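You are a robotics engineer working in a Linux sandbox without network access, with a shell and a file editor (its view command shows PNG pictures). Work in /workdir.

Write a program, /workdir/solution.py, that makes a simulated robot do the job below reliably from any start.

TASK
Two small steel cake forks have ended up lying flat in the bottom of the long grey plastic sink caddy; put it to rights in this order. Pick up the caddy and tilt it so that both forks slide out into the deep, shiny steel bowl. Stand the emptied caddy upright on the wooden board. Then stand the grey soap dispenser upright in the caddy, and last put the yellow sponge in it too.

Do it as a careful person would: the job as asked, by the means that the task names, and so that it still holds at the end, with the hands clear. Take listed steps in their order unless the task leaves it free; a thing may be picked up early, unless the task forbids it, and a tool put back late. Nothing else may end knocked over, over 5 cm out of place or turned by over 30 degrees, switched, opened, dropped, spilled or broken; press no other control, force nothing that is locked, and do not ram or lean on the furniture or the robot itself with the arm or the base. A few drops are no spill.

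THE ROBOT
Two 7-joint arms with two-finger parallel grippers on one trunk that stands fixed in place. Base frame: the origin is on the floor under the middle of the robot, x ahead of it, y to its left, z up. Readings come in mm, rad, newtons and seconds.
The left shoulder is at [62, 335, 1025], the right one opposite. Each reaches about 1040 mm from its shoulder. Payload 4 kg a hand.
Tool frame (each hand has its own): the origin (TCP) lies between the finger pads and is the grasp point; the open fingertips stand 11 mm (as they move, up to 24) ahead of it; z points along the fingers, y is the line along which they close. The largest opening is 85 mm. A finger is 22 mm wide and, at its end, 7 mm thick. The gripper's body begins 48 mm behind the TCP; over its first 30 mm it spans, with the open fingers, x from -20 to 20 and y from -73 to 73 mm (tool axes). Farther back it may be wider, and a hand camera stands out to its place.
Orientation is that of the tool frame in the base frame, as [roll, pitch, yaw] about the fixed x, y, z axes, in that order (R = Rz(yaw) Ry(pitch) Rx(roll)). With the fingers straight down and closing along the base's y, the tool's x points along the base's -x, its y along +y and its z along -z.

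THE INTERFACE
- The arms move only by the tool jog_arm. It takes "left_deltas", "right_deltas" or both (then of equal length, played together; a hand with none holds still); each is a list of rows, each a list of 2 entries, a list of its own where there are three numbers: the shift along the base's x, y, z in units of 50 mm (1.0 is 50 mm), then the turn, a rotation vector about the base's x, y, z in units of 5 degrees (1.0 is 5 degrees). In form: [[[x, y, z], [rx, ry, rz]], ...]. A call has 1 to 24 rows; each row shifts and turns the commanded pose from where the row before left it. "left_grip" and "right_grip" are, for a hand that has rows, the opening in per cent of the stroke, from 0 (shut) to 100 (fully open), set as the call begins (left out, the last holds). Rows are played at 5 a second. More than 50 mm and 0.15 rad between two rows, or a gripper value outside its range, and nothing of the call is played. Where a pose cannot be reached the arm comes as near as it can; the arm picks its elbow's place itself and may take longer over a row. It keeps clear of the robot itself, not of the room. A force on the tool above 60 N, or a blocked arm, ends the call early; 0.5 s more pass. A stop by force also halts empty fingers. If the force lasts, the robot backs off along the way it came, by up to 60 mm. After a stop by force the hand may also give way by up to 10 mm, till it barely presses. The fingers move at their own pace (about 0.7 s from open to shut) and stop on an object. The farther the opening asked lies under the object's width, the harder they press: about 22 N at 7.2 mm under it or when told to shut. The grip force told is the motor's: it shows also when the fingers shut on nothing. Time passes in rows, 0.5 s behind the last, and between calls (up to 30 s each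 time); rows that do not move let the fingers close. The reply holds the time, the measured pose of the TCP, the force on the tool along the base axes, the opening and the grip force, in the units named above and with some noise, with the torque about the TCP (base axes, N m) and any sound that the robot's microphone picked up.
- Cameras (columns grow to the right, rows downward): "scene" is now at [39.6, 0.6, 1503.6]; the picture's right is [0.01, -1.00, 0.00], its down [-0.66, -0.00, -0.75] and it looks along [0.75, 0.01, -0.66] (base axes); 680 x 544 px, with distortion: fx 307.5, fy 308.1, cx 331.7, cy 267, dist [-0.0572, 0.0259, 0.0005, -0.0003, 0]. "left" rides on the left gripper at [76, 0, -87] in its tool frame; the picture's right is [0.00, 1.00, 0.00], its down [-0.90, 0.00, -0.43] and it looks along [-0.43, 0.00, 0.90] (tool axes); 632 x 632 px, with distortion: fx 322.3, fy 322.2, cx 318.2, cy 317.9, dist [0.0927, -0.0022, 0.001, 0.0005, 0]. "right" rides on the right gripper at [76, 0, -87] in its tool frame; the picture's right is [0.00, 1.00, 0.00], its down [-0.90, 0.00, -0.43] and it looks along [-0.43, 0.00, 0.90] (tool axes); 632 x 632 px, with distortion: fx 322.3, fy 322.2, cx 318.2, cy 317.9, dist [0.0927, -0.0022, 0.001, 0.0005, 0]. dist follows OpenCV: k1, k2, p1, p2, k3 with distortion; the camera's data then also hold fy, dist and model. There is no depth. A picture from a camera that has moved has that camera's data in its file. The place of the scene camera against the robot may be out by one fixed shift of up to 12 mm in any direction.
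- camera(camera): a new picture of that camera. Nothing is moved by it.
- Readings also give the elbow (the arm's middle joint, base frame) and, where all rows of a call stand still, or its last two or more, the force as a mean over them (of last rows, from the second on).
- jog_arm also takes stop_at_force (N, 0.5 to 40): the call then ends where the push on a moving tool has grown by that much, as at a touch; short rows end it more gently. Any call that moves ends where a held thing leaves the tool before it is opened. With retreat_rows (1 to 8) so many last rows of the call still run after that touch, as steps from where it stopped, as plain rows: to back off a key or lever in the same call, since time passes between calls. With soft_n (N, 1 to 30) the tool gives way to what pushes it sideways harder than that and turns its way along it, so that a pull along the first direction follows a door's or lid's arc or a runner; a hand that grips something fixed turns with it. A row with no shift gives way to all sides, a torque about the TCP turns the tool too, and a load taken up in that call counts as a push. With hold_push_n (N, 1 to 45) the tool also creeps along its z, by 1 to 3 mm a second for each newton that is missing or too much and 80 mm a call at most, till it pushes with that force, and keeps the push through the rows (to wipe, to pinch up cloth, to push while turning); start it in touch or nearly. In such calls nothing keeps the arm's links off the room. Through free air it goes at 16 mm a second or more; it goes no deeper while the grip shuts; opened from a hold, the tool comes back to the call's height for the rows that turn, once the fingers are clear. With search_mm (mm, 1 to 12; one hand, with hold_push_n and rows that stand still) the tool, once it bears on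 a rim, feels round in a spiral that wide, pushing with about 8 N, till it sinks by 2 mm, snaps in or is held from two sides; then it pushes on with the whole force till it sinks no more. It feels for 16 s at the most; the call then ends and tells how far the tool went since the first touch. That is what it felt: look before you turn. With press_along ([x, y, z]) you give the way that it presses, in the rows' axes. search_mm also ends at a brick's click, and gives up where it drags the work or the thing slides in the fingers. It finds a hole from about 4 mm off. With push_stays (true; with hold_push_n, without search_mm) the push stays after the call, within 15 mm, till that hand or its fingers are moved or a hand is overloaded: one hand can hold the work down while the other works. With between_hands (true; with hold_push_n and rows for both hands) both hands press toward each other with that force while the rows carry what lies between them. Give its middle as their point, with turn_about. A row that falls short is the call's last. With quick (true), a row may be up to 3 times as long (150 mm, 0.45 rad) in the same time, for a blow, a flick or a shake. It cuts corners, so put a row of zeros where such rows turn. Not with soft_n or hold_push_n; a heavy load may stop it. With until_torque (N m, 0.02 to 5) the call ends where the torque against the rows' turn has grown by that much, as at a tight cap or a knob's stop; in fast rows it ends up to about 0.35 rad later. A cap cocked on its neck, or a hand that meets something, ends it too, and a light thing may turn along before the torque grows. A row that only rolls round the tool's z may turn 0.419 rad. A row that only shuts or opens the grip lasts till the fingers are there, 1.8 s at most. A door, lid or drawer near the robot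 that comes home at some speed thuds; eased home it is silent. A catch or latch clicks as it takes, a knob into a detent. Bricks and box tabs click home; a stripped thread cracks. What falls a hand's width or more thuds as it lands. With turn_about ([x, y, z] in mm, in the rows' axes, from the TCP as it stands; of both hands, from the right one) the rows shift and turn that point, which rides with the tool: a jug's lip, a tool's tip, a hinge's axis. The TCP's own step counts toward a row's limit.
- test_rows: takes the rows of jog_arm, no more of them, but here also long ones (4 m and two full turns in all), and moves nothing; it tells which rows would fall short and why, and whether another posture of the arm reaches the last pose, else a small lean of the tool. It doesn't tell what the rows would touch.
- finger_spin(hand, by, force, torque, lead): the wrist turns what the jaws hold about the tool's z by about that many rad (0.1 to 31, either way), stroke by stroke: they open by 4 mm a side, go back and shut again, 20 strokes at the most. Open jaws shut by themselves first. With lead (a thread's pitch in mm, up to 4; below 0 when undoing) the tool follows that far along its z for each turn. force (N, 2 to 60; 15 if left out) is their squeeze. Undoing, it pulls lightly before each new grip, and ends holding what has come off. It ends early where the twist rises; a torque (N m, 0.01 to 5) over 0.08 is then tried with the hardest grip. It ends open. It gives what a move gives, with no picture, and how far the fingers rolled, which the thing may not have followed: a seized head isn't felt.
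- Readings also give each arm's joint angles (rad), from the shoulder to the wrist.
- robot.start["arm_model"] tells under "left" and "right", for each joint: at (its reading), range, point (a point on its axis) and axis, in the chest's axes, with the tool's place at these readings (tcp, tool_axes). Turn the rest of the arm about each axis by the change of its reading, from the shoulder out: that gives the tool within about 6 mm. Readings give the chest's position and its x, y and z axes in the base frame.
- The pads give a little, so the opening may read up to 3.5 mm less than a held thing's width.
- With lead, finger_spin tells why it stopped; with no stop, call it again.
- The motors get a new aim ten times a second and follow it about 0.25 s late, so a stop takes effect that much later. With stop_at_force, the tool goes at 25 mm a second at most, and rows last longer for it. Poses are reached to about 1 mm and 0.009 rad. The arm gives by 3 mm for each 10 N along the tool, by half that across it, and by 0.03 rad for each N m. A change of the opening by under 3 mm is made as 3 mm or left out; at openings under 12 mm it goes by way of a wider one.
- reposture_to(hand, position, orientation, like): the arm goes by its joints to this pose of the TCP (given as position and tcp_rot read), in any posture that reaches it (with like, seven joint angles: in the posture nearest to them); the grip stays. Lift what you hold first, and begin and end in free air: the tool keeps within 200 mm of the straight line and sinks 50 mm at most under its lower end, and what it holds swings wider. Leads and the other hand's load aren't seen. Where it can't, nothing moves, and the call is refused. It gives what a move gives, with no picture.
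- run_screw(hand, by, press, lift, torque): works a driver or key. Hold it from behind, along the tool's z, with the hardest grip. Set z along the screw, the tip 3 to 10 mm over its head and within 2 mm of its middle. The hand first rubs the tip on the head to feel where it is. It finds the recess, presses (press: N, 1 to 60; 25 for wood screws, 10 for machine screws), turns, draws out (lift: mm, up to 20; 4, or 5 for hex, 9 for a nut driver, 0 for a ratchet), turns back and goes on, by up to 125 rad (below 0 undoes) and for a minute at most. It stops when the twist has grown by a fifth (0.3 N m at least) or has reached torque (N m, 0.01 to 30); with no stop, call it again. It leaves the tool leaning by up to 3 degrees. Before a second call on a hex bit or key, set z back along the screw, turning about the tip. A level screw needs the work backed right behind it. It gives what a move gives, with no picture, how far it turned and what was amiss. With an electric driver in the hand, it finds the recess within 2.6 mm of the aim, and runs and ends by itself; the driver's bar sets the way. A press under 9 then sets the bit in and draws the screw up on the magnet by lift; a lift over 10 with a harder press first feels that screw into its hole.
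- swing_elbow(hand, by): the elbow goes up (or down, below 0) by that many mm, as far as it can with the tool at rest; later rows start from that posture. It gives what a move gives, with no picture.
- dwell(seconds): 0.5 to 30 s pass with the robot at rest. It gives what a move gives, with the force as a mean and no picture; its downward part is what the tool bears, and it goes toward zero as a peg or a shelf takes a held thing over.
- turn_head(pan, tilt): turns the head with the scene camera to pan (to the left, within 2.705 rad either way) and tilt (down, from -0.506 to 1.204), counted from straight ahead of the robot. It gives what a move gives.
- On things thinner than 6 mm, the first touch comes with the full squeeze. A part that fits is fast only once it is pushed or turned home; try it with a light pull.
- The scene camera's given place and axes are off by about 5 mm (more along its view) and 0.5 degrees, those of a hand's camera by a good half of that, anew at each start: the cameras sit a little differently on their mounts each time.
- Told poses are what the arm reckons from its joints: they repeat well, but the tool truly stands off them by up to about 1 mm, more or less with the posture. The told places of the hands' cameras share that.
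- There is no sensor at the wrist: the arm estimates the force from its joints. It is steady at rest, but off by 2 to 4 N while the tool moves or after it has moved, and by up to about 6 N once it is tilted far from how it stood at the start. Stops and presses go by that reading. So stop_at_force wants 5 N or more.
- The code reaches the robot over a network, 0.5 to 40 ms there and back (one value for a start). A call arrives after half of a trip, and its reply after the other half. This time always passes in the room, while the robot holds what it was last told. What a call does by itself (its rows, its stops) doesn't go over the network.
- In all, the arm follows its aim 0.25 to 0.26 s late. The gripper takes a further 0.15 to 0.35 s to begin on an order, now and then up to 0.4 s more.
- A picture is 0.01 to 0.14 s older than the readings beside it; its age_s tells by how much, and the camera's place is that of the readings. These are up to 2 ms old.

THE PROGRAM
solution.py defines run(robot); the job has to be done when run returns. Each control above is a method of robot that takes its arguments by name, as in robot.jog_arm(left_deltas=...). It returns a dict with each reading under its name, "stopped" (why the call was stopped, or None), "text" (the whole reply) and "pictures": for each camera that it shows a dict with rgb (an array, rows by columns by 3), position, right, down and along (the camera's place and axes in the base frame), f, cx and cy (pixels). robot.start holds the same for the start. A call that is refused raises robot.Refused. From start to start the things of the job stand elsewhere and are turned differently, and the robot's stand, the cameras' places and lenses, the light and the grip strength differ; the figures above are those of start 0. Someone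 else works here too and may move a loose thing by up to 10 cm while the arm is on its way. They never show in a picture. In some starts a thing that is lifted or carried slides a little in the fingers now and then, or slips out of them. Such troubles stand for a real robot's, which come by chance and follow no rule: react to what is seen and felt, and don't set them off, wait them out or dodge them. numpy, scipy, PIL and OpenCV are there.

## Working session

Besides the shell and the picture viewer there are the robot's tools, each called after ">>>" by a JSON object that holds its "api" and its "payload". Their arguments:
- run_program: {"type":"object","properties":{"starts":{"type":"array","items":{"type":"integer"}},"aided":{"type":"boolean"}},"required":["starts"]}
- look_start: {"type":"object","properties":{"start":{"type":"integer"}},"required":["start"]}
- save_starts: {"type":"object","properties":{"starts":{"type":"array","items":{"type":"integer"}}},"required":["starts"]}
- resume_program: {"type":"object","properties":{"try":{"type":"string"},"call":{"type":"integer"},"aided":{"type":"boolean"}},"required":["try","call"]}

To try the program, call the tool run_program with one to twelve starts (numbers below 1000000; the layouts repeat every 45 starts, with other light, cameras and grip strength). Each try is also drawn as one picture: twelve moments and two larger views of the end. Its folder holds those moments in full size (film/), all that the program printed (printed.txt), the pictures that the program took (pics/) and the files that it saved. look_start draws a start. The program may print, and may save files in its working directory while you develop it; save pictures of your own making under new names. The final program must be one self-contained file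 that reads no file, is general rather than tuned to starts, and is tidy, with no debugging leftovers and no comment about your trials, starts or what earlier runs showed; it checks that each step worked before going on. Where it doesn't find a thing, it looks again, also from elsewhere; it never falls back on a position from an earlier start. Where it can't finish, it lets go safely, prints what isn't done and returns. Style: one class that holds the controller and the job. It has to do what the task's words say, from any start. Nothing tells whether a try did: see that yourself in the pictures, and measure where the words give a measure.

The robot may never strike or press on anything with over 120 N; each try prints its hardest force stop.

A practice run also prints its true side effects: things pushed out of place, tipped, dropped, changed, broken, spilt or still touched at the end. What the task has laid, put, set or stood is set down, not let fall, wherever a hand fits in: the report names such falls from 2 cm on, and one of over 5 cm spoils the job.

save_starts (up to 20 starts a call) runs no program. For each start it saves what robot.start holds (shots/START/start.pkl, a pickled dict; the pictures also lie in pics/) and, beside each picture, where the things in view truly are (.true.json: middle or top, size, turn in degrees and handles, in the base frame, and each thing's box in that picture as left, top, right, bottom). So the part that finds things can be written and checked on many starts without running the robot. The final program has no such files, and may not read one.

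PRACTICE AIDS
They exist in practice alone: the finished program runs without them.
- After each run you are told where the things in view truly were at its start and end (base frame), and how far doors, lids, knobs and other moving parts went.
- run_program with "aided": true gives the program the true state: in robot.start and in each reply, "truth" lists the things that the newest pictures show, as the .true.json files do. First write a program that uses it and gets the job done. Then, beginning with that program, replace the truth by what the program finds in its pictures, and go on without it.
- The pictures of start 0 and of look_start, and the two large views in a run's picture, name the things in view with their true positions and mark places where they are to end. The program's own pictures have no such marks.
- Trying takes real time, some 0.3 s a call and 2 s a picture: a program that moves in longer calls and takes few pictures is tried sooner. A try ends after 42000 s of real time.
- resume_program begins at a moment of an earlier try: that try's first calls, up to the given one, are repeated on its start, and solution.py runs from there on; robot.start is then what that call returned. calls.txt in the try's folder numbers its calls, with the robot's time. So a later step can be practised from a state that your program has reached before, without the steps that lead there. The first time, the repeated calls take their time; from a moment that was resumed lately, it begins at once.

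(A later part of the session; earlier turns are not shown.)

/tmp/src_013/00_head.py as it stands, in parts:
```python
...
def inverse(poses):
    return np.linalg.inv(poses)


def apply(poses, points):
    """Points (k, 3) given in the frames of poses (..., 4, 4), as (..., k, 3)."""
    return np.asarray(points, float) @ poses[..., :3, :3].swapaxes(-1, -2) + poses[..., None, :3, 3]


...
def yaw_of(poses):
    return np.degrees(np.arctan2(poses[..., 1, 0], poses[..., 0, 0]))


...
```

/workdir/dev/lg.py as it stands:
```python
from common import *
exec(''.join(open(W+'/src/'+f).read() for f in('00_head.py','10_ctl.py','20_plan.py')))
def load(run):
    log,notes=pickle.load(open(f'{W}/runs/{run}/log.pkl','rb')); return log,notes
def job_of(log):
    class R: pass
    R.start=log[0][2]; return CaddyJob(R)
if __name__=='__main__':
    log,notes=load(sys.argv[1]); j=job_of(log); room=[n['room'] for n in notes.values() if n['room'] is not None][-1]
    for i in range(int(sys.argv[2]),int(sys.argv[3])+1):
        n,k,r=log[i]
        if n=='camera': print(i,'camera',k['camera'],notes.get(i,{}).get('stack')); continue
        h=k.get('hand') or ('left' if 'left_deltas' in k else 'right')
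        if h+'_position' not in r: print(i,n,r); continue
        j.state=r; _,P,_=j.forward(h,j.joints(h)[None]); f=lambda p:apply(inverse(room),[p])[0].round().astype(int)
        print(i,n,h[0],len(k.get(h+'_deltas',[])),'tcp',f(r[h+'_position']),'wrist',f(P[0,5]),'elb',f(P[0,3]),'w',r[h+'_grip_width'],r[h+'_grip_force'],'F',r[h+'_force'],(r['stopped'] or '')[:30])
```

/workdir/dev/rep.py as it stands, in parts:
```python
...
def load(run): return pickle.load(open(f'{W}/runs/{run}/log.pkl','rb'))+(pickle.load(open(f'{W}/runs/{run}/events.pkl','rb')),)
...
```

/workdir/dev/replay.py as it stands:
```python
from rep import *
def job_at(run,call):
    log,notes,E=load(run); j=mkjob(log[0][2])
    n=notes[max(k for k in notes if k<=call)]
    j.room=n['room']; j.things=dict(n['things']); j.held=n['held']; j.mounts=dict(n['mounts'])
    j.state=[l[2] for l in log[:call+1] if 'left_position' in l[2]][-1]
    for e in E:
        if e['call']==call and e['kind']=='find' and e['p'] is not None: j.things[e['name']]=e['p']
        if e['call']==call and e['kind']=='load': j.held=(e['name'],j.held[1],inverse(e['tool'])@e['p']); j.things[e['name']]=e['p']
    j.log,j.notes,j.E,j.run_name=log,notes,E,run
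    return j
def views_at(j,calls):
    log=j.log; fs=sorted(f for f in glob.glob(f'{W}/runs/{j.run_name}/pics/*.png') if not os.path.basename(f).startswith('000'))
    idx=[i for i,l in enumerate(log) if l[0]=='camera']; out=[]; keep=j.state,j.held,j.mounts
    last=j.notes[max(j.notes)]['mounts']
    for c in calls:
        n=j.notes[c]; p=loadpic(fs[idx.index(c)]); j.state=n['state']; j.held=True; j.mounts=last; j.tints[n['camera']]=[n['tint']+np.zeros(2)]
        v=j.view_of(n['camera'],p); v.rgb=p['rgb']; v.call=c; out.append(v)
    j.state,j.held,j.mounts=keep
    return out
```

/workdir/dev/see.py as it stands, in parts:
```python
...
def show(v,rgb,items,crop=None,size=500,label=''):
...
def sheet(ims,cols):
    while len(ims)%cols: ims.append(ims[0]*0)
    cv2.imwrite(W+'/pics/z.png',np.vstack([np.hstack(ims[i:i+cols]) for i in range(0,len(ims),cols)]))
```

View /workdir/pics/z.png

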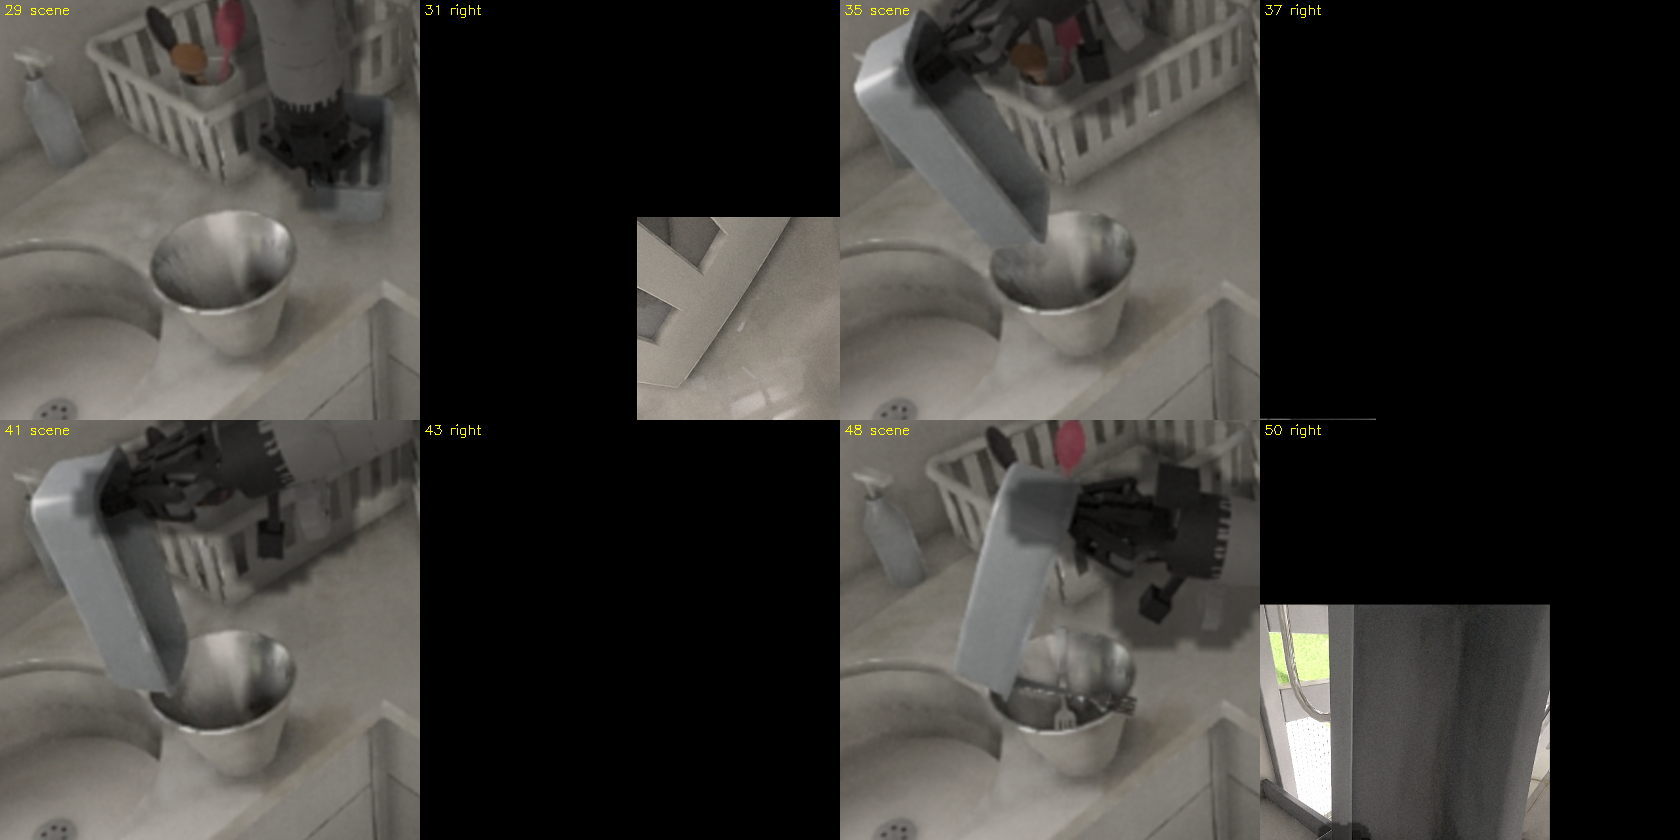

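```bash
cd /workdir/dev; export OMP_NUM_THREADS=1; cat > t_pour2.py <<'E'
from replay import *
first=True
for r in sorted(glob.glob(W+'/runs/*')):
    run=os.path.basename(r)
    if not re.match(sys.argv[1],run): continue
    try: log=pickle.load(open(r+'/log.pkl','rb'))[0]
    except Exception: continue
    out=[]; last=None; hd=None
    for i,(n,k,rep) in enumerate(log):
        T=rep.get('truth',[]); g=lambda nm:[t for t in T if t['name']==nm and 'centre' in t]
        if n=='camera' or not g('sink caddy') or not g('small steel mixing bowl'): continue
        c,b,F=g('sink caddy')[0],g('small steel mixing bowl')[0],g('cake fork')
        if first and F: print(F[0]); first=False
        if c['tilt']<80: 
            if out: break
            continue
        B=np.array(b['centre'])
        if hd is None: d=B[:2]-c['centre'][:2]; hd=d/np.linalg.norm(d)
        f=[(int((np.array(t['centre'])-B)[:2]@hd),int(np.cross(np.r_[hd,0],np.array(t['centre'])-B)[2]),int(t['centre'][2]-900)) for t in F]
        key=[x[2]//25 for x in f]
        if key!=last: out.append(f"{c['tilt']}:"+''.join(f'({a},{b_},{z})' for a,b_,z in f)); last=key
    print(run,' '.join(out))
E
sed -i '1a import re' t_pour2.py; python t_pour2.py '0(09|1)' 2>&1 | cut -c1-260
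```

```text
{'name': 'cake fork', 'centre': [873.0, -43.0, 907.0], 'size': [130.0, 22.0, 3.0], 'yaw': -58.0, 'tilt': 0, 'foot_top_z': [906.0, 909.0]}
009_start15 
009_start2 
009_start22 88:(-88,-23,201)(-88,5,200) 118:(23,32,64)(-23,-35,69)
009_start27 91:(-44,-18,183)(-38,10,177) 90:(16,-6,59)(45,8,69) 121:
009_start3 88:(-87,-22,199)(-84,6,199) 88:(-88,-22,200)(-84,9,199) 118:(36,-18,64)(-21,-2,54)
009_start31 88:(-87,8,200)(-88,-19,200) 118:(19,-8,54)(7,9,52)
009_start34 88:(-89,-23,201)(-89,4,200) 118:(-45,-24,206)(-1,-45,65) 118:(-47,-25,206)
009_start7 88:(-86,-4,197)(-83,24,198) 118:(-24,-32,64)(-44,26,202)
010_start10 88:(-88,-24,199)(-87,4,198) 118:(16,-27,119)(13,11,52)
010_start13 90:(-63,20,195)(-56,-7,192) 90:(49,3,67)(25,-14,60)
010_start15 91:(-31,6,139)(-35,32,142) 91:(1,12,51)(34,23,64)
010_start18 
010_start2 91:(5,-23,78)(2,0,95) 91:(21,25,62)(12,45,68) 121:(12,45,68)
010_start34 88:(-89,-23,200)(-89,-1,200) 88:(-89,-23,200)(-89,6,199) 118:(13,-22,56)(-26,-26,60)
010_start5 91:(-35,1,164)(-44,28,173) 91:(-29,-21,63)(41,-11,65)
010_start7 88:(-86,-4,198)(-85,24,199) 118:(-10,-42,65)(-10,34,61)
010_start76 88:(-82,1,199)(-83,-20,199) 89:(-9,15,53)(2,14,53) 118:
010_start9 90:(-73,-24,197)(-83,5,198) 90:(9,-44,67)(29,-29,65)
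011_start0 81:(-103,-1,201)(-102,23,202) 90:(19,3,81)(-11,29,117) 90:(8,50,68)(35,-5,62)
011_start1 88:(-85,12,200)(-84,-15,200) 88:(-85,12,200)(-84,-15,199) 98:(14,8,52)(14,-2,67)
011_start10 89:(-95,-20,198)(-85,6,198) 89:(-95,-20,197)(38,33,67) 98:(21,-13,62)(40,32,67)
011_start13 85:(-74,-7,199)(-67,-24,196) 98:(3,51,67)(15,12,53)
012_start47 89:(-88,-23,199)(-89,5,198) 99:(-23,32,64)(0,24,57)
012_start48 88:(-89,-25,199)(-91,3,198) 101:(-7,-28,62)(-19,0,53) 121:(-20,0,53)
012_start49 80:(-101,11,195)(-98,-16,195) 89:(44,13,65)(13,2,53)
012_start50 81:(-102,-12,198)(-105,15,197) 91:(28,-17,95)(15,31,88) 91:(13,8,51)(36,-6,63) 100:(36,-6,63)
012_start51 82:(-88,-23,198)(-95,-5,201)
012_start52 89:(-89,-22,191)(-89,5,189) 89:(-11,-30,120)(-89,5,190) 99:(-19,-13,55)(-6,13,53)
012_start53 89:(-78,3,204)(-75,-21,204) 89:(14,-8,52)(0,-26,55) 99:(14,-8,52)
012_start54 81:(-98,-24,201)(-99,2,200) 91:(-50,-24,192)(-40,4,183) 91:(16,1,51)(30,19,61)
012_start56 89:(-65,3,193)(-67,-20,194) 89:(18,0,53)(23,-26,61)
012_start57 88:(-86,5,201)(-88,-19,201) 98:(44,4,69)(40,-20,65)
013_start59 88:(-91,13,200)(-89,-14,200) 98:(1,14,52)(14,9,56)
013_start60 81:(-98,-1,198)(-98,22,198) 90:(-4,12,54)(-2,20,54)
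013_start61 88:(-85,4,199)(-86,-20,199) 98:(41,23,66)(47,-1,66)
013_start62 88:(-86,-22,199)(-86,5,198) 88:(-86,-23,200)(-88,5,199) 98:(15,-19,122)(6,40,68) 118:(32,-16,62)(16,37,64)
013_start63 89:(-91,5,199)(-88,-20,199) 89:(6,-9,54)(27,-30,64)
013_start64 88:(-85,4,198)(-83,-21,198) 98:(22,7,57)(31,-3,60)
013_start65 80:(-83,-3,200)(-88,18,199) 80:(-98,-5,196)(-99,18,195) 90:(-15,-20,68)(-21,-35,64)
013_start66 88:(-85,-23,199)(-85,4,198) 98:(-11,-28,61)(-8,-10,52)
013_start67 88:(-83,-11,200)(-84,16,200) 88:(13,10,52)(22,45,67)
013_start68 82:(-81,-24,198)(-89,-7,201)
013_start69 88:(-89,-22,198)(-89,5,197) 98:(0,-30,124)(-21,37,66) 118:(15,-30,130)(-16,40,63)
```

```bash
cd /workdir/dev; export OMP_NUM_THREADS=1; python - <<'E'
from replay import *
import collections
log,_,_=load('013_start69')
print(log[44][2]['text'][:1500]); print([k for k in log[44][2]])
for r in sorted(glob.glob(W+'/runs/01[123]*')):
    log,_,E=load(os.path.basename(r))
    s=[(i,{k:v for k,v in l[2].items() if 'sound' in k or 'hear' in k or 'mic' in k}) for i,l in enumerate(log) if any('sound' in k or 'hear' in k or 'mic' in k for k in l[2])]
    if s: print(os.path.basename(r),s,[e['call'] for e in E if e['kind']=='forks'])
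E
```

```text
time_s: 74.5
left_position: [380.1, 360.1, 1240.6]
left_tcp_rot: [-3.14, -0.875, -1.438]
left_force: [-0.7, -0.8, -2.3]
left_wrist_torque: [0.06, 0.2, 0.09]
left_grip_width: 85.0
left_grip_force: 0.0
left_joint angles: [-1.557, 0.407, -1.251, 1.36, -0.487, 1.789, 1.662]
left_elbow: [53.0, 491.0, 1413.8]
right_position: [514.9, -337.6, 1182.2]
right_tcp_rot: [3.084, 1.458, -2.407]
right_force: [-0.3, 1.5, 3.7]
right_wrist_torque: [-0.79, 0.57, -0.22]
right_grip_width: 5.9
right_grip_force: 38.5
right_joint angles: [-1.18, 0.288, -0.513, 2.072, -1.447, 1.33, -0.838]
right_elbow: [98.9, -440.0, 1429.1]
right joints allow a turn about the tool's z of: [2.094, -3.84]
chest position: [-0.1, 0.1, 1024.8]
chest axes: [[1.0, 0.0, 0.0], [0.0, 1.0, 0.0], [0.0, 0.0, 1.0]]
head pan, tilt: [-0.845, 0.941]
['stopped', 'text', 'time_s', 'left_position', 'left_tcp_rot', 'left_force', 'left_wrist_torque', 'left_grip_width', 'left_grip_force', 'left_joint angles', 'left_elbow', 'right_position', 'right_tcp_rot', 'right_force', 'right_wrist_torque', 'right_grip_width', 'right_grip_force', 'right_joint angles', 'right_elbow', "right joints allow a turn about the tool's z of", 'chest position', 'chest axes', 'head pan, tilt', 'truth']
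011_start0 [(43, {'heard': 'thud'})] [47, 54, 76]
011_start10 [(45, {'heard': 'thud'})] [48, 55, 77]
012_start50 [(44, {'heard': 'thud'})] [48, 55, 81]
013_start68 [(108, {'heard': 'click'})] [48, 55, 81]
013_start69 [(53, {'heard': 'thud, thud'})] [43, 50, 72]
```

```bash
cd /workdir/dev; export OMP_NUM_THREADS=1; python rep.py 013_start68 all | sed -n '/options dispenser/,$p' | cut -c1-150 | head -40; python lg.py 013_start68 88 125 | grep -v camera
```

```text
  81 options dispenser n=48 2 left [ 0.  0. 72.] 70
  88 find    dispenser v1 s=0.73 err=[1 0 1] before=[1 1 1] chg=1
  90 find    dispenser v1 s=0.75 err=[ 1 -1  1] before=[1 0 1] chg=0
  96 load    dispenser v3 w=48 good=[0] seen=0 tilt=0/2 err=[ 33   0 -11] before=[ 33   0 -11] chg=0
 101 load    dispenser v3 w=23 good=[0] seen=0 tilt=0/2 err=[ 60   0 -19] before=[ 60   0 -19] chg=0
 103 lower   gap=64.5 True
 118 find    board     v4 s=0.64 err=[1 1 0] before=[1 1 0] chg=1
 118 find    caddy     v4 s=0.68 err=[1 2 1] before=[0 1 1] chg=2
 118 find    bowl      v4 s=0.81 err=[2 0 0] before=[ 5 -1  0] chg=3
 118 find    dispenser v4 s=0.50 MISS
 123 find    dispenser v1 s=0.48 MISS
 126 find    dispenser v2 s=0.49 MISS
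 134 find    dispenser v2 s=0.53 err=[-3 -2 16]
 134 find    sponge    v4 s=0.80 err=[2 2 0] before=[1 2 0] chg=1
 134 options sponge n=36 9 right [ 0.  0. 30.] 46
 134 options sponge n=39 8 right [ 0.  0. 30.] 46
 134 options dispenser n=0 
 134 options dispenser* n=0 
 134 options dispenser* n=0 
 134 options dispenser* n=0 
 134 options dispenser* n=0 
 134 options dispenser* n=0 
 134 options dispenser* n=0 
 134 options dispenser* n=0 
 134 options dispenser* n=0 
 143 find    board     v4 s=0.66 err=[1 1 0] before=[1 1 0] chg=0
 143 find    caddy     v4 s=0.68 err=[2 2 1] before=[1 2 1] chg=0
 143 find    bowl      v4 s=0.80 err=[3 1 0] before=[2 0 0] chg=1
 143 find    dispenser v4 s=0.57 err=[-4  0  9] before=[-3 -2 16] chg=12
 143 find    sponge    v4 s=0.81 err=[2 2 0] before=[2 2 0] chg=0
 143 options sponge n=36 9 right [ 0.  0. 30.] 46
 143 options sponge n=39 8 right [ 0.  0. 30.] 46
 143 options dispenser n=0 
 143 options dispenser* n=0 
 143 options dispenser* n=0 
 143 options dispenser* n=0 
 143 options dispenser* n=0 
 143 options dispenser* n=0 
 143 options dispenser* n=0 
 143 options dispenser* n=0 
89 jog_arm l 3 tcp [362 140 985] wrist [ 156  345 1092] elb [ 108  557 1320] w 76.3 0.1 F [0.7, 0.7, -2.2] 
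91 jog_arm l 9 tcp [388 113 972] wrist [ 184  321 1077] elb [ 127  542 1294] w 76.3 0.0 F [1.1, 1.6, -1.1] 
92 jog_arm l 4 tcp [388 114 972] wrist [ 184  322 1077] elb [ 127  542 1294] w 55.2 35.2 F [1.1, 1.8, -1.0] 
93 jog_arm l 5 tcp [ 389  113 1007] wrist [ 184  320 1114] elb [ 105  546 1318] w 47.5 35.4 F [1.3, 0.5, -3.3] 
97 jog_arm l 1 tcp [ 389  113 1007] wrist [ 184  320 1114] elb [ 105  546 1318] w 47.5 35.2 F [1.5, 0.6, -2.7] 
98 jog_arm l 6 tcp [ 390  114 1122] wrist [ 186  322 1228] elb [  31  553 1375] w 23.3 30.8 F [1.7, 1.6, -2.1] stopped in row 6 (left hand): 
102 jog_arm l 1 tcp [ 388  113 1121] wrist [ 183  322 1226] elb [  33  555 1375] w 23.3 35.4 F [1.1, 1.2, -2.0] 
103 jog_arm l 24 tcp [ 388  113 1037] wrist [ 183  322 1137] elb [  90  550 1333] w 23.3 35.6 F [2.7, 1.2, -1.9] stopped in row 21 (left hand):
104 jog_arm l 4 tcp [ 388  113 1036] wrist [ 183  321 1141] elb [  87  549 1335] w 74.4 0.0 F [3.0, 0.9, -3.7] 
105 jog_arm l 7 tcp [ 322  181 1069] wrist [ 118  388 1174] elb [  32  602 1388] w 74.4 0.1 F [1.1, 1.5, -3.9] 
106 jog_arm l 4 tcp [ 322  180 1070] wrist [ 118  388 1175] elb [  32  603 1388] w 85.2 0.1 F [1.1, 1.3, -4.2] 
107 reposture_to l 0 tcp [ 230  251 1195] wrist [  34  458 1317] elb [-157  672 1445] w 85.2 0.1 F [2.4, 1.0, -4.3] 
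108 reposture_to l 0 tcp [  65  331 1327] wrist [ -77  594 1407] elb [-313  801 1398] w 85.2 0.1 F [3.0, 0.9, -1.4] 
109 reposture_to l 0 tcp [  71  416 1274] wrist [ -29  667 1427] elb [-323  777 1402] w 85.2 0.2 F [2.0, 0.1, -1.0] 
110 reposture_to l 0 tcp [  21  522 1240] wrist [ -14  758 1438] elb [-327  756 1406] w 85.2 0.0 F [0.8, 1.1, -2.1] 
111 reposture_to l 0 tcp [ 185  286 1185] wrist [  90  432 1442] elb [-142  644 1444] w 85.2 0.0 F [1.1, 1.6, -1.4] 
112 reposture_to l 0 tcp [ 255  247 1104] wrist [ 131  374 1358] elb [-115  558 1426] w 85.2 0.0 F [1.4, -0.4, -0.6] 
114 reposture_to l 0 tcp [ 118  331 1221] wrist [ 107  540 1449] elb [-171  686 1445] w 85.2 0.0 F [1.1, 1.1, -1.9] 
115 reposture_to l 0 tcp [  21  523 1241] wrist [ -15  758 1438] elb [-328  756 1405] w 85.2 0.2 F [1.4, 0.1, -2.9] 
119 reposture_to l 0 tcp [ 139  365 1264] wrist [ 135  525 1529] elb [-141  651 1444] w 85.2 0.1 F [-0.2, 1.5, -2.3] 
120 reposture_to l 0 tcp [  68   88 1203] wrist [  41  191 1495] elb [-101  442 1370] w 85.2 0.0 F [0.6, -0.1, -1.5] 
122 reposture_to l 0 tcp [ 139  367 1261] wrist [ 136  524 1528] elb [-140  648 1444] w 85.2 0.1 F [0.7, 0.4, -2.4] 
123 reposture_to l 0 tcp [  21  522 1240] wrist [ -15  757 1439] elb [-328  756 1406] w 85.2 0.0 F [1.2, -0.7, -3.4] 
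124 reposture_to r 0 tcp [-288  -87 1194] wrist [-389  -60 1484] elb [-600  170 1442] w 85.2 0.1 F [0.0, -0.4, -1.3] 
```

```bash
cd /workdir/dev; export OMP_NUM_THREADS=1; cat > t_disp.py <<'E'
from replay import *
run=sys.argv[1]; a,b=int(sys.argv[2]),int(sys.argv[3]); j=job_at(run,b); log=j.log; nm=NAMES[sys.argv[4]] if len(sys.argv)>4 else NAMES['dispenser']
for i in range(a,b+1):
    n,k,r=log[i]
    if n=='camera' or 'left_position' not in r: continue
    h=k.get('hand') or ('left' if 'left_deltas' in k else 'right'); f=lambda p:apply(inverse(j.room),[p])[0].round().astype(int)
    print(i,n[:7],h[0],r['time_s'],'tcp',f(r[h+'_position']),'w',r[h+'_grip_width'],'F',r[h+'_force'],r.get('heard',''),(r['stopped'] or '')[28:50],[(f(t['centre']).tolist(),t['tilt'],round(t['yaw']-yaw_of(j.room))) for t in r.get('truth',[]) if t['name']==nm and 'centre' in t])
E
python t_disp.py 013_start68 91 112; python - <<'E'
from replay import *
j=job_at('013_start68',143); cs=[90,94,95,99,100,113,121,133]; cs=[c for c in range(90,135) if j.log[c][0]=='camera']; print([(c,j.log[c][1]['camera']) for c in cs])
cs=[c for c in cs if c in(90,94,95,99,100,113,116,121,125,129,132,133)]
V=views_at(j,cs); sheet([show(v,v.rgb,[],None if v.camera!='scene' else (apply(j.room,[(330,220,930)])[0],600),400,f'{v.call} {v.camera}') for v in V],4)
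E
```

```text
91 jog_arm l 178.4 tcp [388 113 972] w 76.3 F [1.1, 1.6, -1.1]   [([388, 114, 962], 0, -223)]
92 jog_arm l 180.9 tcp [388 114 972] w 55.2 F [1.1, 1.8, -1.0]   [([388, 114, 963], 0, -223)]
93 jog_arm l 183.0 tcp [ 389  113 1007] w 47.5 F [1.3, 0.5, -3.3]   [([388, 114, 963], 2, -224)]
97 jog_arm l 184.2 tcp [ 389  113 1007] w 47.5 F [1.5, 0.6, -2.7]   [([388, 114, 963], 2, -224)]
98 jog_arm l 186.3 tcp [ 390  114 1122] w 23.3 F [1.7, 1.6, -2.1]  : the held thing left  [([388, 116, 1048], 2, 128)]
102 jog_arm l 187.2 tcp [ 388  113 1121] w 23.3 F [1.1, 1.2, -2.0]   [([386, 114, 1048], 2, 128)]
103 jog_arm l 192.1 tcp [ 388  113 1037] w 23.3 F [2.7, 1.2, -1.9]  ): the force on the to [([387, 115, 963], 2, 127)]
104 jog_arm l 194.2 tcp [ 388  113 1036] w 74.4 F [3.0, 0.9, -3.7]   [([399, 145, 965], 5, 112)]
105 jog_arm l 196.1 tcp [ 322  181 1069] w 74.4 F [1.1, 1.5, -3.9]   [([332, 222, 998], 11, 105)]
106 jog_arm l 197.9 tcp [ 322  180 1070] w 85.2 F [1.1, 1.3, -4.2]   [([336, 221, 999], 7, 104)]
107 repostu l 200.2 tcp [ 230  251 1195] w 85.2 F [2.4, 1.0, -4.3]   [([250, 294, 1127], 11, 98)]
108 repostu l 203.1 tcp [  65  331 1327] w 85.2 F [3.0, 0.9, -1.4] click  [([343, 313, 776], 89, -146)]
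109 repostu l 206.1 tcp [  71  416 1274] w 85.2 F [2.0, 0.1, -1.0]   [([335, 307, 776], 89, -150)]
110 repostu l 208.4 tcp [  21  522 1240] w 85.2 F [0.8, 1.1, -2.1]   [([335, 307, 776], 89, -150)]
111 repostu l 211.7 tcp [ 185  286 1185] w 85.2 F [1.1, 1.6, -1.4]   [([335, 307, 776], 89, -150)]
112 repostu l 213.6 tcp [ 255  247 1104] w 85.2 F [1.4, -0.4, -0.6]   [([335, 307, 776], 89, -150)]
[(90, 'left'), (94, 'scene'), (95, 'left'), (96, 'right'), (99, 'scene'), (100, 'left'), (101, 'right'), (113, 'left'), (116, 'scene'), (117, 'left'), (118, 'right'), (121, 'left'), (125, 'right'), (130, 'left')]
```

View /workdir/pics/z.png

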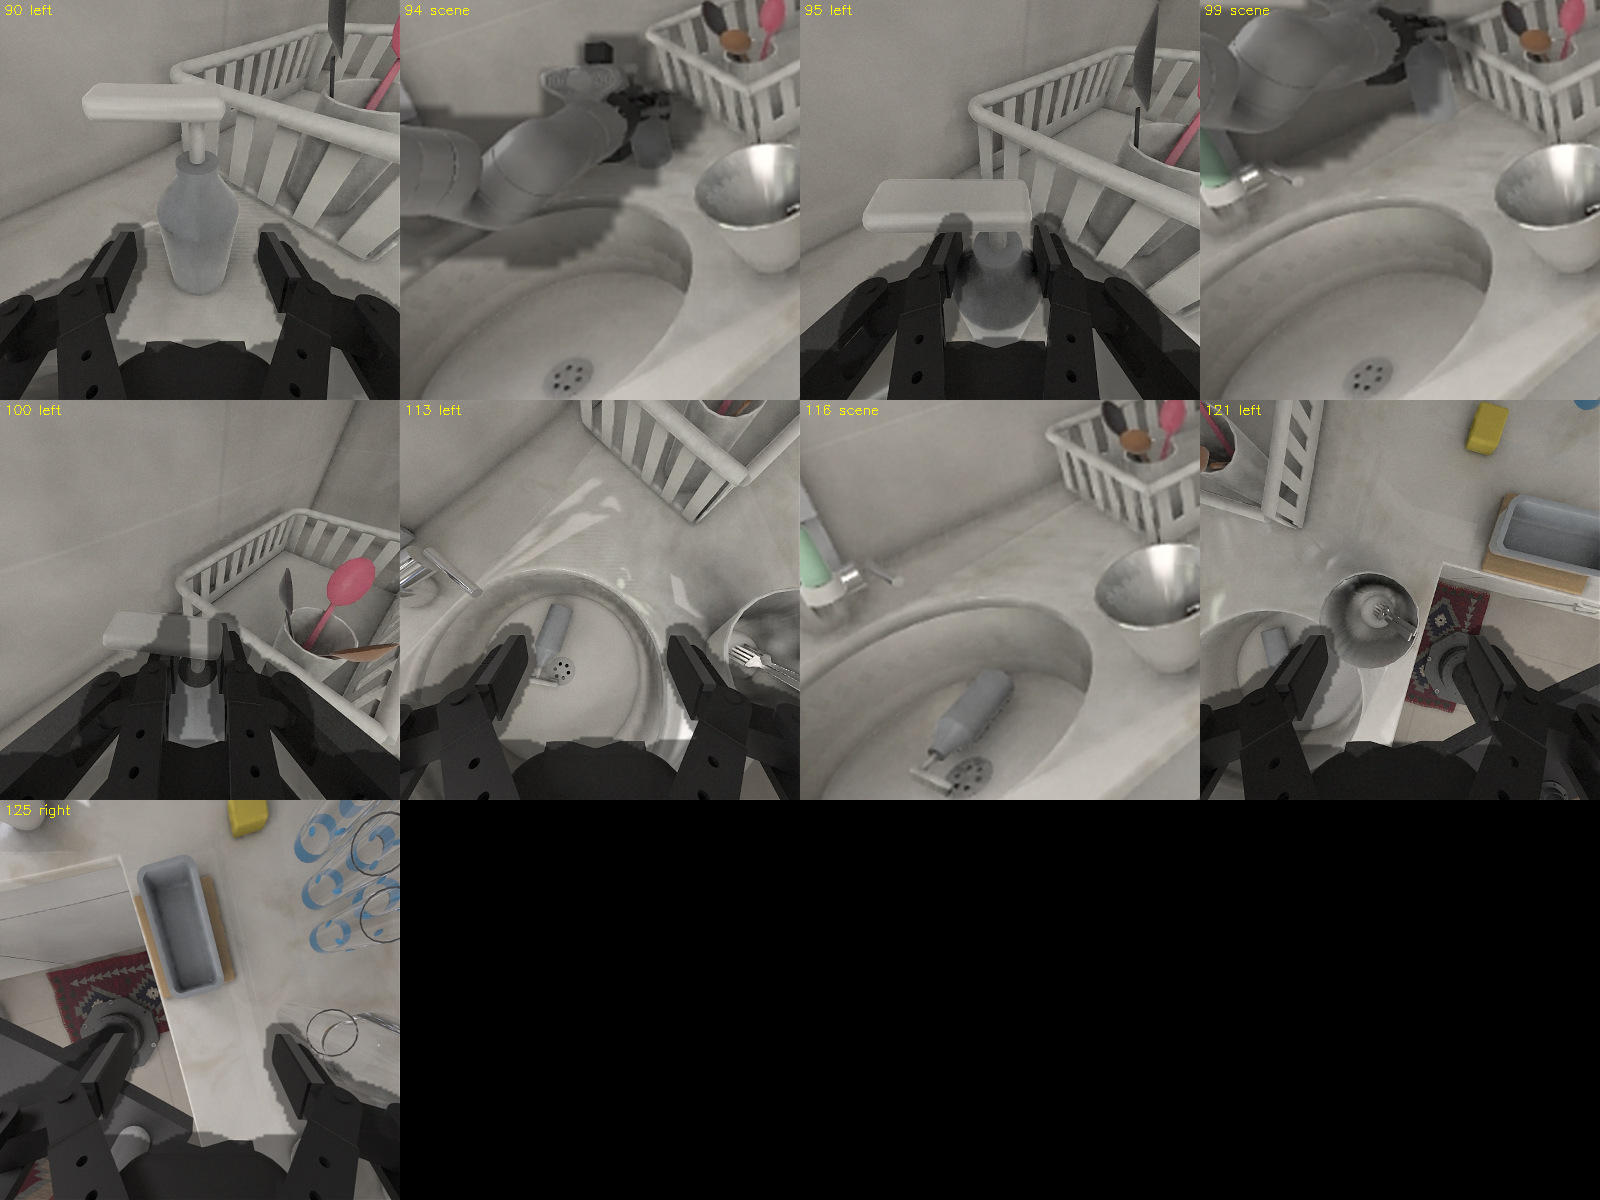

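```bash
cd /workdir/dev; export OMP_NUM_THREADS=1; python rep.py 013_start59 all | sed -n '/options dispenser/,$p' | grep -v 'board\|bowl\|sponge\|find    caddy' | cut -c1-130 | head -70; python t_disp.py 013_start59 85 290 | grep -v repostu | cut -c1-170
```

```text
  75 options dispenser n=44 6 right [ 0.  0. 72.] 60
  81 find    dispenser v1 s=0.62 err=[-1  1  0] before=[ 0 -1  0] chg=2
  83 find    dispenser v1 s=0.58 err=[-2  0  0] before=[-1  1  0] chg=1
  89 load    dispenser v3 w=55 good=[0] seen=0 tilt=0/0 err=[ 22   0 -15] before=[ 22   0 -15] chg=0
 108 find    dispenser v4 s=0.58 err=[ 1 -2 -2]
 108 options dispenser n=0 
 108 options dispenser* n=6 32 right [ 3.  2. 67.] 130
 116 find    dispenser v1 s=0.62 err=[ 1  1 -2] before=[ 1 -2 -2] chg=2
 118 find    dispenser v1 s=0.65 err=[ 1  0 -2] before=[ 1  1 -2] chg=1
 124 load    dispenser v3 w=55 good=[0] seen=0 tilt=89/89 err=[-1  0  2] before=[-1  0  2] chg=0
 130 load    dispenser v3 w=55 good=[0] seen=0 tilt=89/89 err=[-1 -1  1] before=[-1 -1  1] chg=0
 134 lower   gap=-3.5 True
 145 find    dispenser v4 s=0.55 err=[ 3 -2  0] before=[0 1 2] chg=8
 145 options dispenser n=45 8 right [ 4.  1. 72.] 70
 154 find    dispenser v1 s=0.53 err=[-1  5 -9] before=[ 3 -2  0] chg=9
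 156 find    dispenser v1 s=0.44 MISS before=[-1  5 -9]
 167 find    dispenser v4 s=0.56 err=[0 0 1] before=[-1  5 -9] chg=6
 167 options dispenser n=35 13 right [ 5. -0. 71.] 80
 176 find    dispenser v1 s=0.65 err=[ 2 -1  1] before=[0 0 1] chg=2
 178 find    dispenser v1 s=0.58 err=[-6  7 -8] before=[ 2 -1  1] chg=12
 189 find    dispenser v4 s=0.53 err=[2 0 2] before=[-6  7 -8] chg=10
 189 options dispenser n=27 17 right [  5.  -0. 122.] 80
 197 find    dispenser v1 s=0.48 MISS before=[2 0 2]
 208 find    dispenser v4 s=0.62 err=[0 0 2] before=[2 0 2] chg=1
 208 options dispenser n=22 17 right [  5.   2. 122.] 80
 213 find    dispenser v1 s=0.45 MISS before=[0 0 2]
 224 find    dispenser v4 s=0.61 err=[0 1 2] before=[0 0 2] chg=0
 224 options dispenser n=16 18 right [ 5.  2. 70.] 90
 229 find    dispenser v1 s=0.67 err=[-2  1  2] before=[0 1 2] chg=2
 231 find    dispenser v1 s=0.57 err=[-2  2  2] before=[-2  1  2] chg=1
 237 load    dispenser v3 w=55 good=[0] seen=0 tilt=85/89 err=[-2  0 -2] before=[-2  0 -2] chg=0
 240 lower   gap=0.0 True
 251 find    dispenser v4 s=0.56 err=[0 0 0]
 251 options dispenser n=12 14 right [ 5.  1. 72.] 70
 256 find    dispenser v1 s=0.62 err=[-1  1  0] before=[0 0 0] chg=1
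 258 find    dispenser v1 s=0.52 err=[-1  1  0] before=[-1  1  0] chg=1
 264 load    dispenser v3 w=55 good=[0] seen=0 tilt=85/89 err=[0 0 0] before=[0 0 0] chg=0
 270 load    dispenser v3 w=55 good=[0] seen=0 tilt=0/4 err=[-1  1 -1] before=[-1  1 -1] chg=0
 273 lower   gap=2.3 True
 284 find    dispenser v4 s=0.65 err=[-1  1  0] before=[-2 -2  0] chg=3
 306 lower   gap=-7.5 True
 317 find    dispenser v4 s=0.61 err=[-3  0  0] before=[-10  -1   0] chg=6
85 jog_arm r 146.4 tcp [494 135 972] w 55.2 F [-1.7, -0.6, 2.8]   [([496, 134, 963], 0, -152)]
86 jog_arm r 148.5 tcp [ 494  134 1007] w 55.2 F [-1.1, 0.5, 0.4]   [([496, 134, 970], 0, -149)]
90 jog_arm r 149.6 tcp [ 494  134 1007] w 55.2 F [-1.0, 0.5, 0.5]   [([496, 134, 971], 0, -149)]
91 jog_arm r 151.4 tcp [ 493  134 1122] w 55.2 F [-1.5, 1.1, -1.3]   [([495, 134, 1086], 0, -149)]
92 jog_arm r 153.0 tcp [ 425  104 1122] w 0.0 F [-2.0, 0.0, 2.3]  ): the held thing left [([469, 109, 927], 89, -147)]
93 jog_arm r 155.4 tcp [ 425  104 1122] w 74.3 F [-2.1, 0.1, 2.2]   [([469, 109, 927], 89, -147)]
94 jog_arm r 156.4 tcp [ 405  112 1134] w 74.3 F [-2.1, 1.1, 1.4]   [([469, 109, 927], 89, -147)]
95 jog_arm r 157.4 tcp [ 385  121 1148] w 74.3 F [-2.1, 1.4, 3.0]   [([469, 109, 927], 89, -147)]
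96 jog_arm r 158.3 tcp [ 365  129 1159] w 74.3 F [-1.2, 0.3, 1.2]   [([469, 109, 927], 89, -147)]
97 jog_arm r 159.2 tcp [ 346  139 1172] w 74.3 F [-1.2, -0.4, 1.3]   [([469, 109, 927], 89, -147)]
98 jog_arm r 161.0 tcp [ 346  139 1172] w 85.3 F [-1.5, -0.7, 1.8]   [([469, 109, 927], 89, -147)]
109 jog_arm r 184.3 tcp [ -94   41 1300] w 72.4 F [-1.7, 0.0, 3.0]   [([469, 109, 927], 89, -147)]
115 jog_arm r 196.7 tcp [ 422  150 1003] w 72.4 F [1.2, 0.3, 3.0]   [([469, 109, 927], 89, -147)]
117 jog_arm r 198.2 tcp [452 124 959] w 72.4 F [-0.9, 1.3, 1.8]   [([469, 109, 927], 89, -147)]
119 jog_arm r 200.9 tcp [472 105 928] w 72.4 F [-0.8, 2.4, 2.8]   [([469, 109, 927], 89, -147)]
120 jog_arm r 203.6 tcp [472 106 928] w 55.2 F [0.3, -0.3, 2.4]   [([470, 109, 928], 89, -147)]
121 jog_arm r 205.2 tcp [471 107 964] w 55.2 F [-1.4, 1.0, -0.1]   [([469, 110, 963], 89, -147)]
125 jog_arm r 206.1 tcp [471 107 965] w 55.2 F [-1.3, 0.8, -0.1]   [([469, 109, 963], 89, -147)]
126 jog_arm r 207.9 tcp [ 433  101 1082] w 55.2 F [-0.5, 1.5, -0.5]   [([430, 104, 1081], 89, -147)]
127 jog_arm r 212.5 tcp [  64  -52 1083] w 55.2 F [-0.8, 0.8, -0.1]   [([61, -49, 1081], 89, -147)]
131 jog_arm r 214.2 tcp [  64  -52 1081] w 55.2 F [-0.8, 0.1, -0.5]   [([61, -49, 1079], 88, -147)]
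132 jog_arm r 219.5 tcp [ 64 -52 964] w 55.2 F [-2.2, 1.3, 1.0]   [([62, -50, 963], 88, -147)]
133 jog_arm r 220.8 tcp [ 64 -52 944] w 55.2 F [-1.4, 0.1, -0.3]   [([62, -50, 943], 88, -147)]
134 jog_arm r 223.8 tcp [ 64 -52 928] w 55.2 F [-1.8, 1.0, 2.3]  d): the force on the t [([62, -49, 927], 89, -147)]
135 jog_arm r 225.6 tcp [ 63 -52 928] w 74.3 F [-1.9, 0.7, 2.7]   [([61, -50, 927], 89, -147)]
136 jog_arm r 227.5 tcp [  14   -5 1003] w 74.3 F [0.7, 0.3, 1.5]   [([61, -50, 927], 89, -147)]
137 jog_arm r 229.2 tcp [  15   -5 1003] w 85.3 F [0.5, 0.0, 1.7]   [([61, -50, 927], 89, -147)]
146 jog_arm r 247.4 tcp [ -94  122 1240] w 72.4 F [-0.7, 1.2, 1.4]   [([61, -50, 927], 89, -147)]
153 jog_arm r 261.9 tcp [  69  -91 1028] w 72.4 F [-0.7, -0.9, 0.3]   [([61, -50, 927], 89, -147)]
155 jog_arm r 263.6 tcp [ 69 -71 957] w 72.4 F [-1.7, -1.7, 1.3]   [([61, -50, 927], 89, -147)]
157 jog_arm r 265.3 tcp [ 69 -71 957] w 72.4 F [-1.7, -1.7, 0.8]   [([61, -50, 927], 89, -147)]
158 jog_arm r 266.8 tcp [  69  -91 1027] w 72.4 F [0.0, -0.5, -0.6]   [([61, -50, 927], 89, -147)]
159 jog_arm r 268.6 tcp [  69  -91 1027] w 85.3 F [0.3, -0.2, -0.1]   [([61, -50, 927], 89, -147)]
168 jog_arm r 285.2 tcp [ -94   41 1300] w 72.4 F [-0.9, 0.9, 0.7]   [([61, -50, 927], 89, -147)]
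175 jog_arm r 299.7 tcp [  90  -51 1030] w 72.4 F [0.2, -1.2, 0.4]   [([61, -50, 927], 89, -147)]
177 jog_arm r 301.1 tcp [ 78 -55 972] w 72.4 F [-0.4, 0.2, 0.5]   [([61, -50, 927], 89, -147)]
179 jog_arm r 302.8 tcp [ 78 -55 972] w 72.4 F [-0.6, -0.1, 0.3]   [([61, -50, 927], 89, -147)]
180 jog_arm r 304.1 tcp [  92  -51 1030] w 72.4 F [0.8, -0.3, -1.8]   [([61, -50, 927], 89, -147)]
181 jog_arm r 305.9 tcp [  92  -51 1030] w 85.3 F [0.6, -0.2, -1.6]   [([61, -50, 927], 89, -147)]
190 jog_arm r 323.5 tcp [ -94  121 1240] w 44.0 F [-0.5, 0.5, 1.1]   [([61, -50, 927], 89, -147)]
196 jog_arm r 337.2 tcp [ 107  -99 1039] w 44.0 F [-1.3, 0.0, 1.7]   [([61, -50, 927], 89, -147)]
198 jog_arm r 338.8 tcp [ 107  -99 1039] w 44.0 F [-1.3, 0.1, 1.8]   [([61, -50, 927], 89, -147)]
199 jog_arm r 339.6 tcp [ 108  -98 1039] w 44.0 F [-1.8, 0.6, 0.6]   [([61, -50, 927], 89, -147)]
200 jog_arm r 341.5 tcp [ 108  -99 1039] w 85.3 F [-1.9, 0.6, 0.5]   [([61, -50, 927], 89, -147)]
209 jog_arm r 357.8 tcp [ -94   41 1300] w 44.4 F [-0.8, -1.5, 0.6]   [([61, -50, 927], 89, -147)]
212 jog_arm r 362.4 tcp [  79 -118 1036] w 44.4 F [-1.4, -0.9, 2.0]   [([61, -50, 927], 89, -147)]
214 jog_arm r 364.1 tcp [  80 -118 1036] w 44.4 F [-1.4, -0.8, 1.9]   [([61, -50, 927], 89, -147)]
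215 jog_arm r 364.8 tcp [  80 -118 1037] w 44.4 F [-1.8, -0.9, 1.7]   [([61, -50, 927], 89, -147)]
216 jog_arm r 366.7 tcp [  80 -118 1036] w 84.8 F [-1.8, -0.9, 1.7]   [([61, -50, 927], 89, -147)]
225 jog_arm r 382.9 tcp [ -94   41 1300] w 72.0 F [-1.1, -1.0, 1.4]   [([61, -50, 927], 89, -147)]
228 jog_arm r 386.9 tcp [  40  -61 1032] w 72.0 F [-0.7, 0.1, 2.8]   [([61, -50, 927], 89, -147)]
230 jog_arm r 388.5 tcp [ 51 -56 973] w 72.0 F [-0.9, -0.5, 2.2]   [([61, -50, 927], 89, -147)]
232 jog_arm r 391.0 tcp [ 62 -54 935] w 72.0 F [-0.6, 0.9, 1.8]   [([61, -50, 927], 89, -147)]
233 jog_arm r 393.3 tcp [ 62 -54 935] w 54.7 F [-0.3, 0.8, 2.1]   [([61, -50, 927], 89, -147)]
234 jog_arm r 394.8 tcp [ 62 -54 971] w 54.7 F [-2.2, 1.3, -2.8]   [([61, -50, 963], 89, -147)]
238 jog_arm r 396.0 tcp [ 62 -54 970] w 54.7 F [-2.3, 1.3, -2.6]   [([62, -50, 963], 89, -147)]
239 jog_arm r 397.5 tcp [ 62 -54 947] w 54.7 F [-1.7, 1.6, -0.6]   [([62, -50, 939], 89, -147)]
240 jog_arm r 400.1 tcp [ 63 -54 935] w 54.7 F [-0.6, -1.3, -1.1]  d): the force on the t [([62, -50, 927], 89, -147)]
241 jog_arm r 401.8 tcp [ 63 -54 935] w 74.8 F [-1.0, -1.7, 0.9]   [([63, -50, 927], 89, -147)]
242 jog_arm r 403.7 tcp [  37  -61 1032] w 74.8 F [0.5, -0.5, -1.2]   [([63, -50, 927], 89, -147)]
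243 jog_arm r 405.4 tcp [  37  -61 1031] w 85.3 F [0.6, -0.5, -1.1]   [([63, -50, 927], 89, -147)]
252 jog_arm r 422.8 tcp [ -94   41 1300] w 72.4 F [-0.4, 0.6, 0.7]   [([63, -50, 927], 89, -147)]
255 jog_arm r 432.0 tcp [  83  -79 1029] w 72.4 F [-1.6, -1.1, 1.1]   [([63, -50, 927], 89, -147)]
257 jog_arm r 433.7 tcp [ 74 -65 971] w 72.4 F [-0.8, -0.6, 0.7]   [([63, -50, 927], 89, -147)]
259 jog_arm r 436.1 tcp [ 66 -56 933] w 72.4 F [1.3, -1.0, 0.4]   [([63, -50, 927], 89, -147)]
260 jog_arm r 438.0 tcp [ 66 -56 933] w 54.7 F [0.9, -0.7, 0.1]   [([62, -50, 927], 89, -147)]
261 jog_arm r 439.6 tcp [ 66 -56 968] w 54.7 F [-1.3, -1.4, -3.1]   [([62, -49, 962], 89, -147)]
265 jog_arm r 440.7 tcp [ 66 -56 967] w 54.7 F [-1.4, -1.3, -3.1]   [([62, -50, 962], 89, -147)]
266 jog_arm r 442.4 tcp [  66  -55 1090] w 54.7 F [-0.7, -0.6, -4.3]   [([62, -49, 1084], 89, -147)]
267 jog_arm r 447.5 tcp [-187 -163 1121] w 54.7 F [1.7, -0.9, -2.1]   [([-189, -168, 1111], 4, 134)]
271 jog_arm r 449.2 tcp [-191 -162 1120] w 54.7 F [2.4, -1.1, -1.9]   [([-194, -167, 1111], 4, 134)]
272 jog_arm r 454.5 tcp [-191 -162 1000] w 54.7 F [0.3, -1.8, -1.1]   [([-193, -167, 991], 4, 133)]
273 jog_arm r 456.6 tcp [-190 -163  991] w 54.7 F [1.4, -0.2, 0.8]  ): the force on the to [([-193, -168, 982], 4, 133)]
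274 jog_arm r 458.6 tcp [-190 -163  991] w 74.8 F [1.5, -0.3, 1.0]   [([-191, -166, 980], 0, 132)]
275 jog_arm r 460.5 tcp [-137  -85 1024] w 74.8 F [-0.4, -1.7, 0.9]   [([-191, -166, 980], 0, 132)]
276 jog_arm r 462.0 tcp [-137  -85 1024] w 85.3 F [-0.4, -1.7, 0.5]   [([-191, -166, 980], 0, 132)]
285 jog_arm r 476.5 tcp [ -94   41 1300] w 80.4 F [-2.2, -2.1, 1.1]   [([-191, -166, 980], 0, 132)]
288 jog_arm r 482.0 tcp [   6 -198 1022] w 80.4 F [0.1, -1.1, 1.4]   [([-191, -166, 980], 0, 132)]
290 jog_arm r 483.7 tcp [   6 -221  966] w 80.4 F [0.4, -0.6, 1.2]   [([-191, -166, 980], 0, 132)]
```

```bash
cd /workdir/dev; export OMP_NUM_THREADS=1; python - <<'E'
from replay import *
j=job_at('013_start59',317); cs=[c for c in range(0,317) if j.log[c][0]=='camera']; print([(c,j.log[c][1]['camera'][0]) for c in cs])
cs=[c for c in cs if j.log[c][1]['camera']=='scene' and c>60][:12]
V=views_at(j,cs); sheet([show(v,v.rgb,[],(apply(j.room,[(330,0,1000)])[0],520),400,f'{v.call} {v.camera}') for v in V],4)
E
```

```text
[(8, 's'), (9, 'l'), (10, 'r'), (12, 'r'), (15, 'r'), (19, 'r'), (26, 'r'), (28, 'r'), (32, 's'), (33, 'l'), (34, 'r'), (38, 's'), (39, 'l'), (40, 'r'), (44, 's'), (45, 'l'), (46, 'r'), (51, 's'), (52, 'l'), (53, 'r'), (58, 's'), (59, 'l'), (60, 'r'), (71, 'r'), (73, 's'), (74, 'l'), (75, 'r'), (81, 'r'), (83, 'r'), (87, 's'), (88, 'l'), (89, 'r'), (103, 'r'), (106, 's'), (107, 'l'), (108, 'r'), (116, 'r'), (118, 'r'), (122, 's'), (123, 'l'), (124, 'r'), (128, 's'), (129, 'l'), (130, 'r'), (141, 'r'), (143, 's'), (144, 'l'), (145, 'r'), (154, 'r'), (156, 'r'), (163, 'r'), (165, 's'), (166, 'l'), (167, 'r'), (176, 'r'), (178, 'r'), (185, 'r'), (187, 's'), (188, 'l'), (189, 'r'), (197, 'r'), (204, 'r'), (206, 's'), (207, 'l'), (208, 'r'), (213, 'r'), (220, 'r'), (222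, 's'), (223, 'l'), (224, 'r'), (229, 'r'), (231, 'r'), (235, 's'), (236, 'l'), (237, 'r'), (247, 'r'), (249, 's'), (250, 'l'), (251, 'r'), (256, 'r'), (258, 'r'), (262, 's'), (263, 'l'), (264, 'r'), (268, 's'), (269, 'l'), (270, 'r'), (280, 'r'), (282, 's'), (283, 'l'), (284, 'r'), (289, 'r'), (291, 'r'), (295, 's'), (296, 'l'), (297, 'r'), (301, 's'), (302, 'l'), (303, 'r'), (313, 'r'), (315, 's'), (316, 'l')]
```

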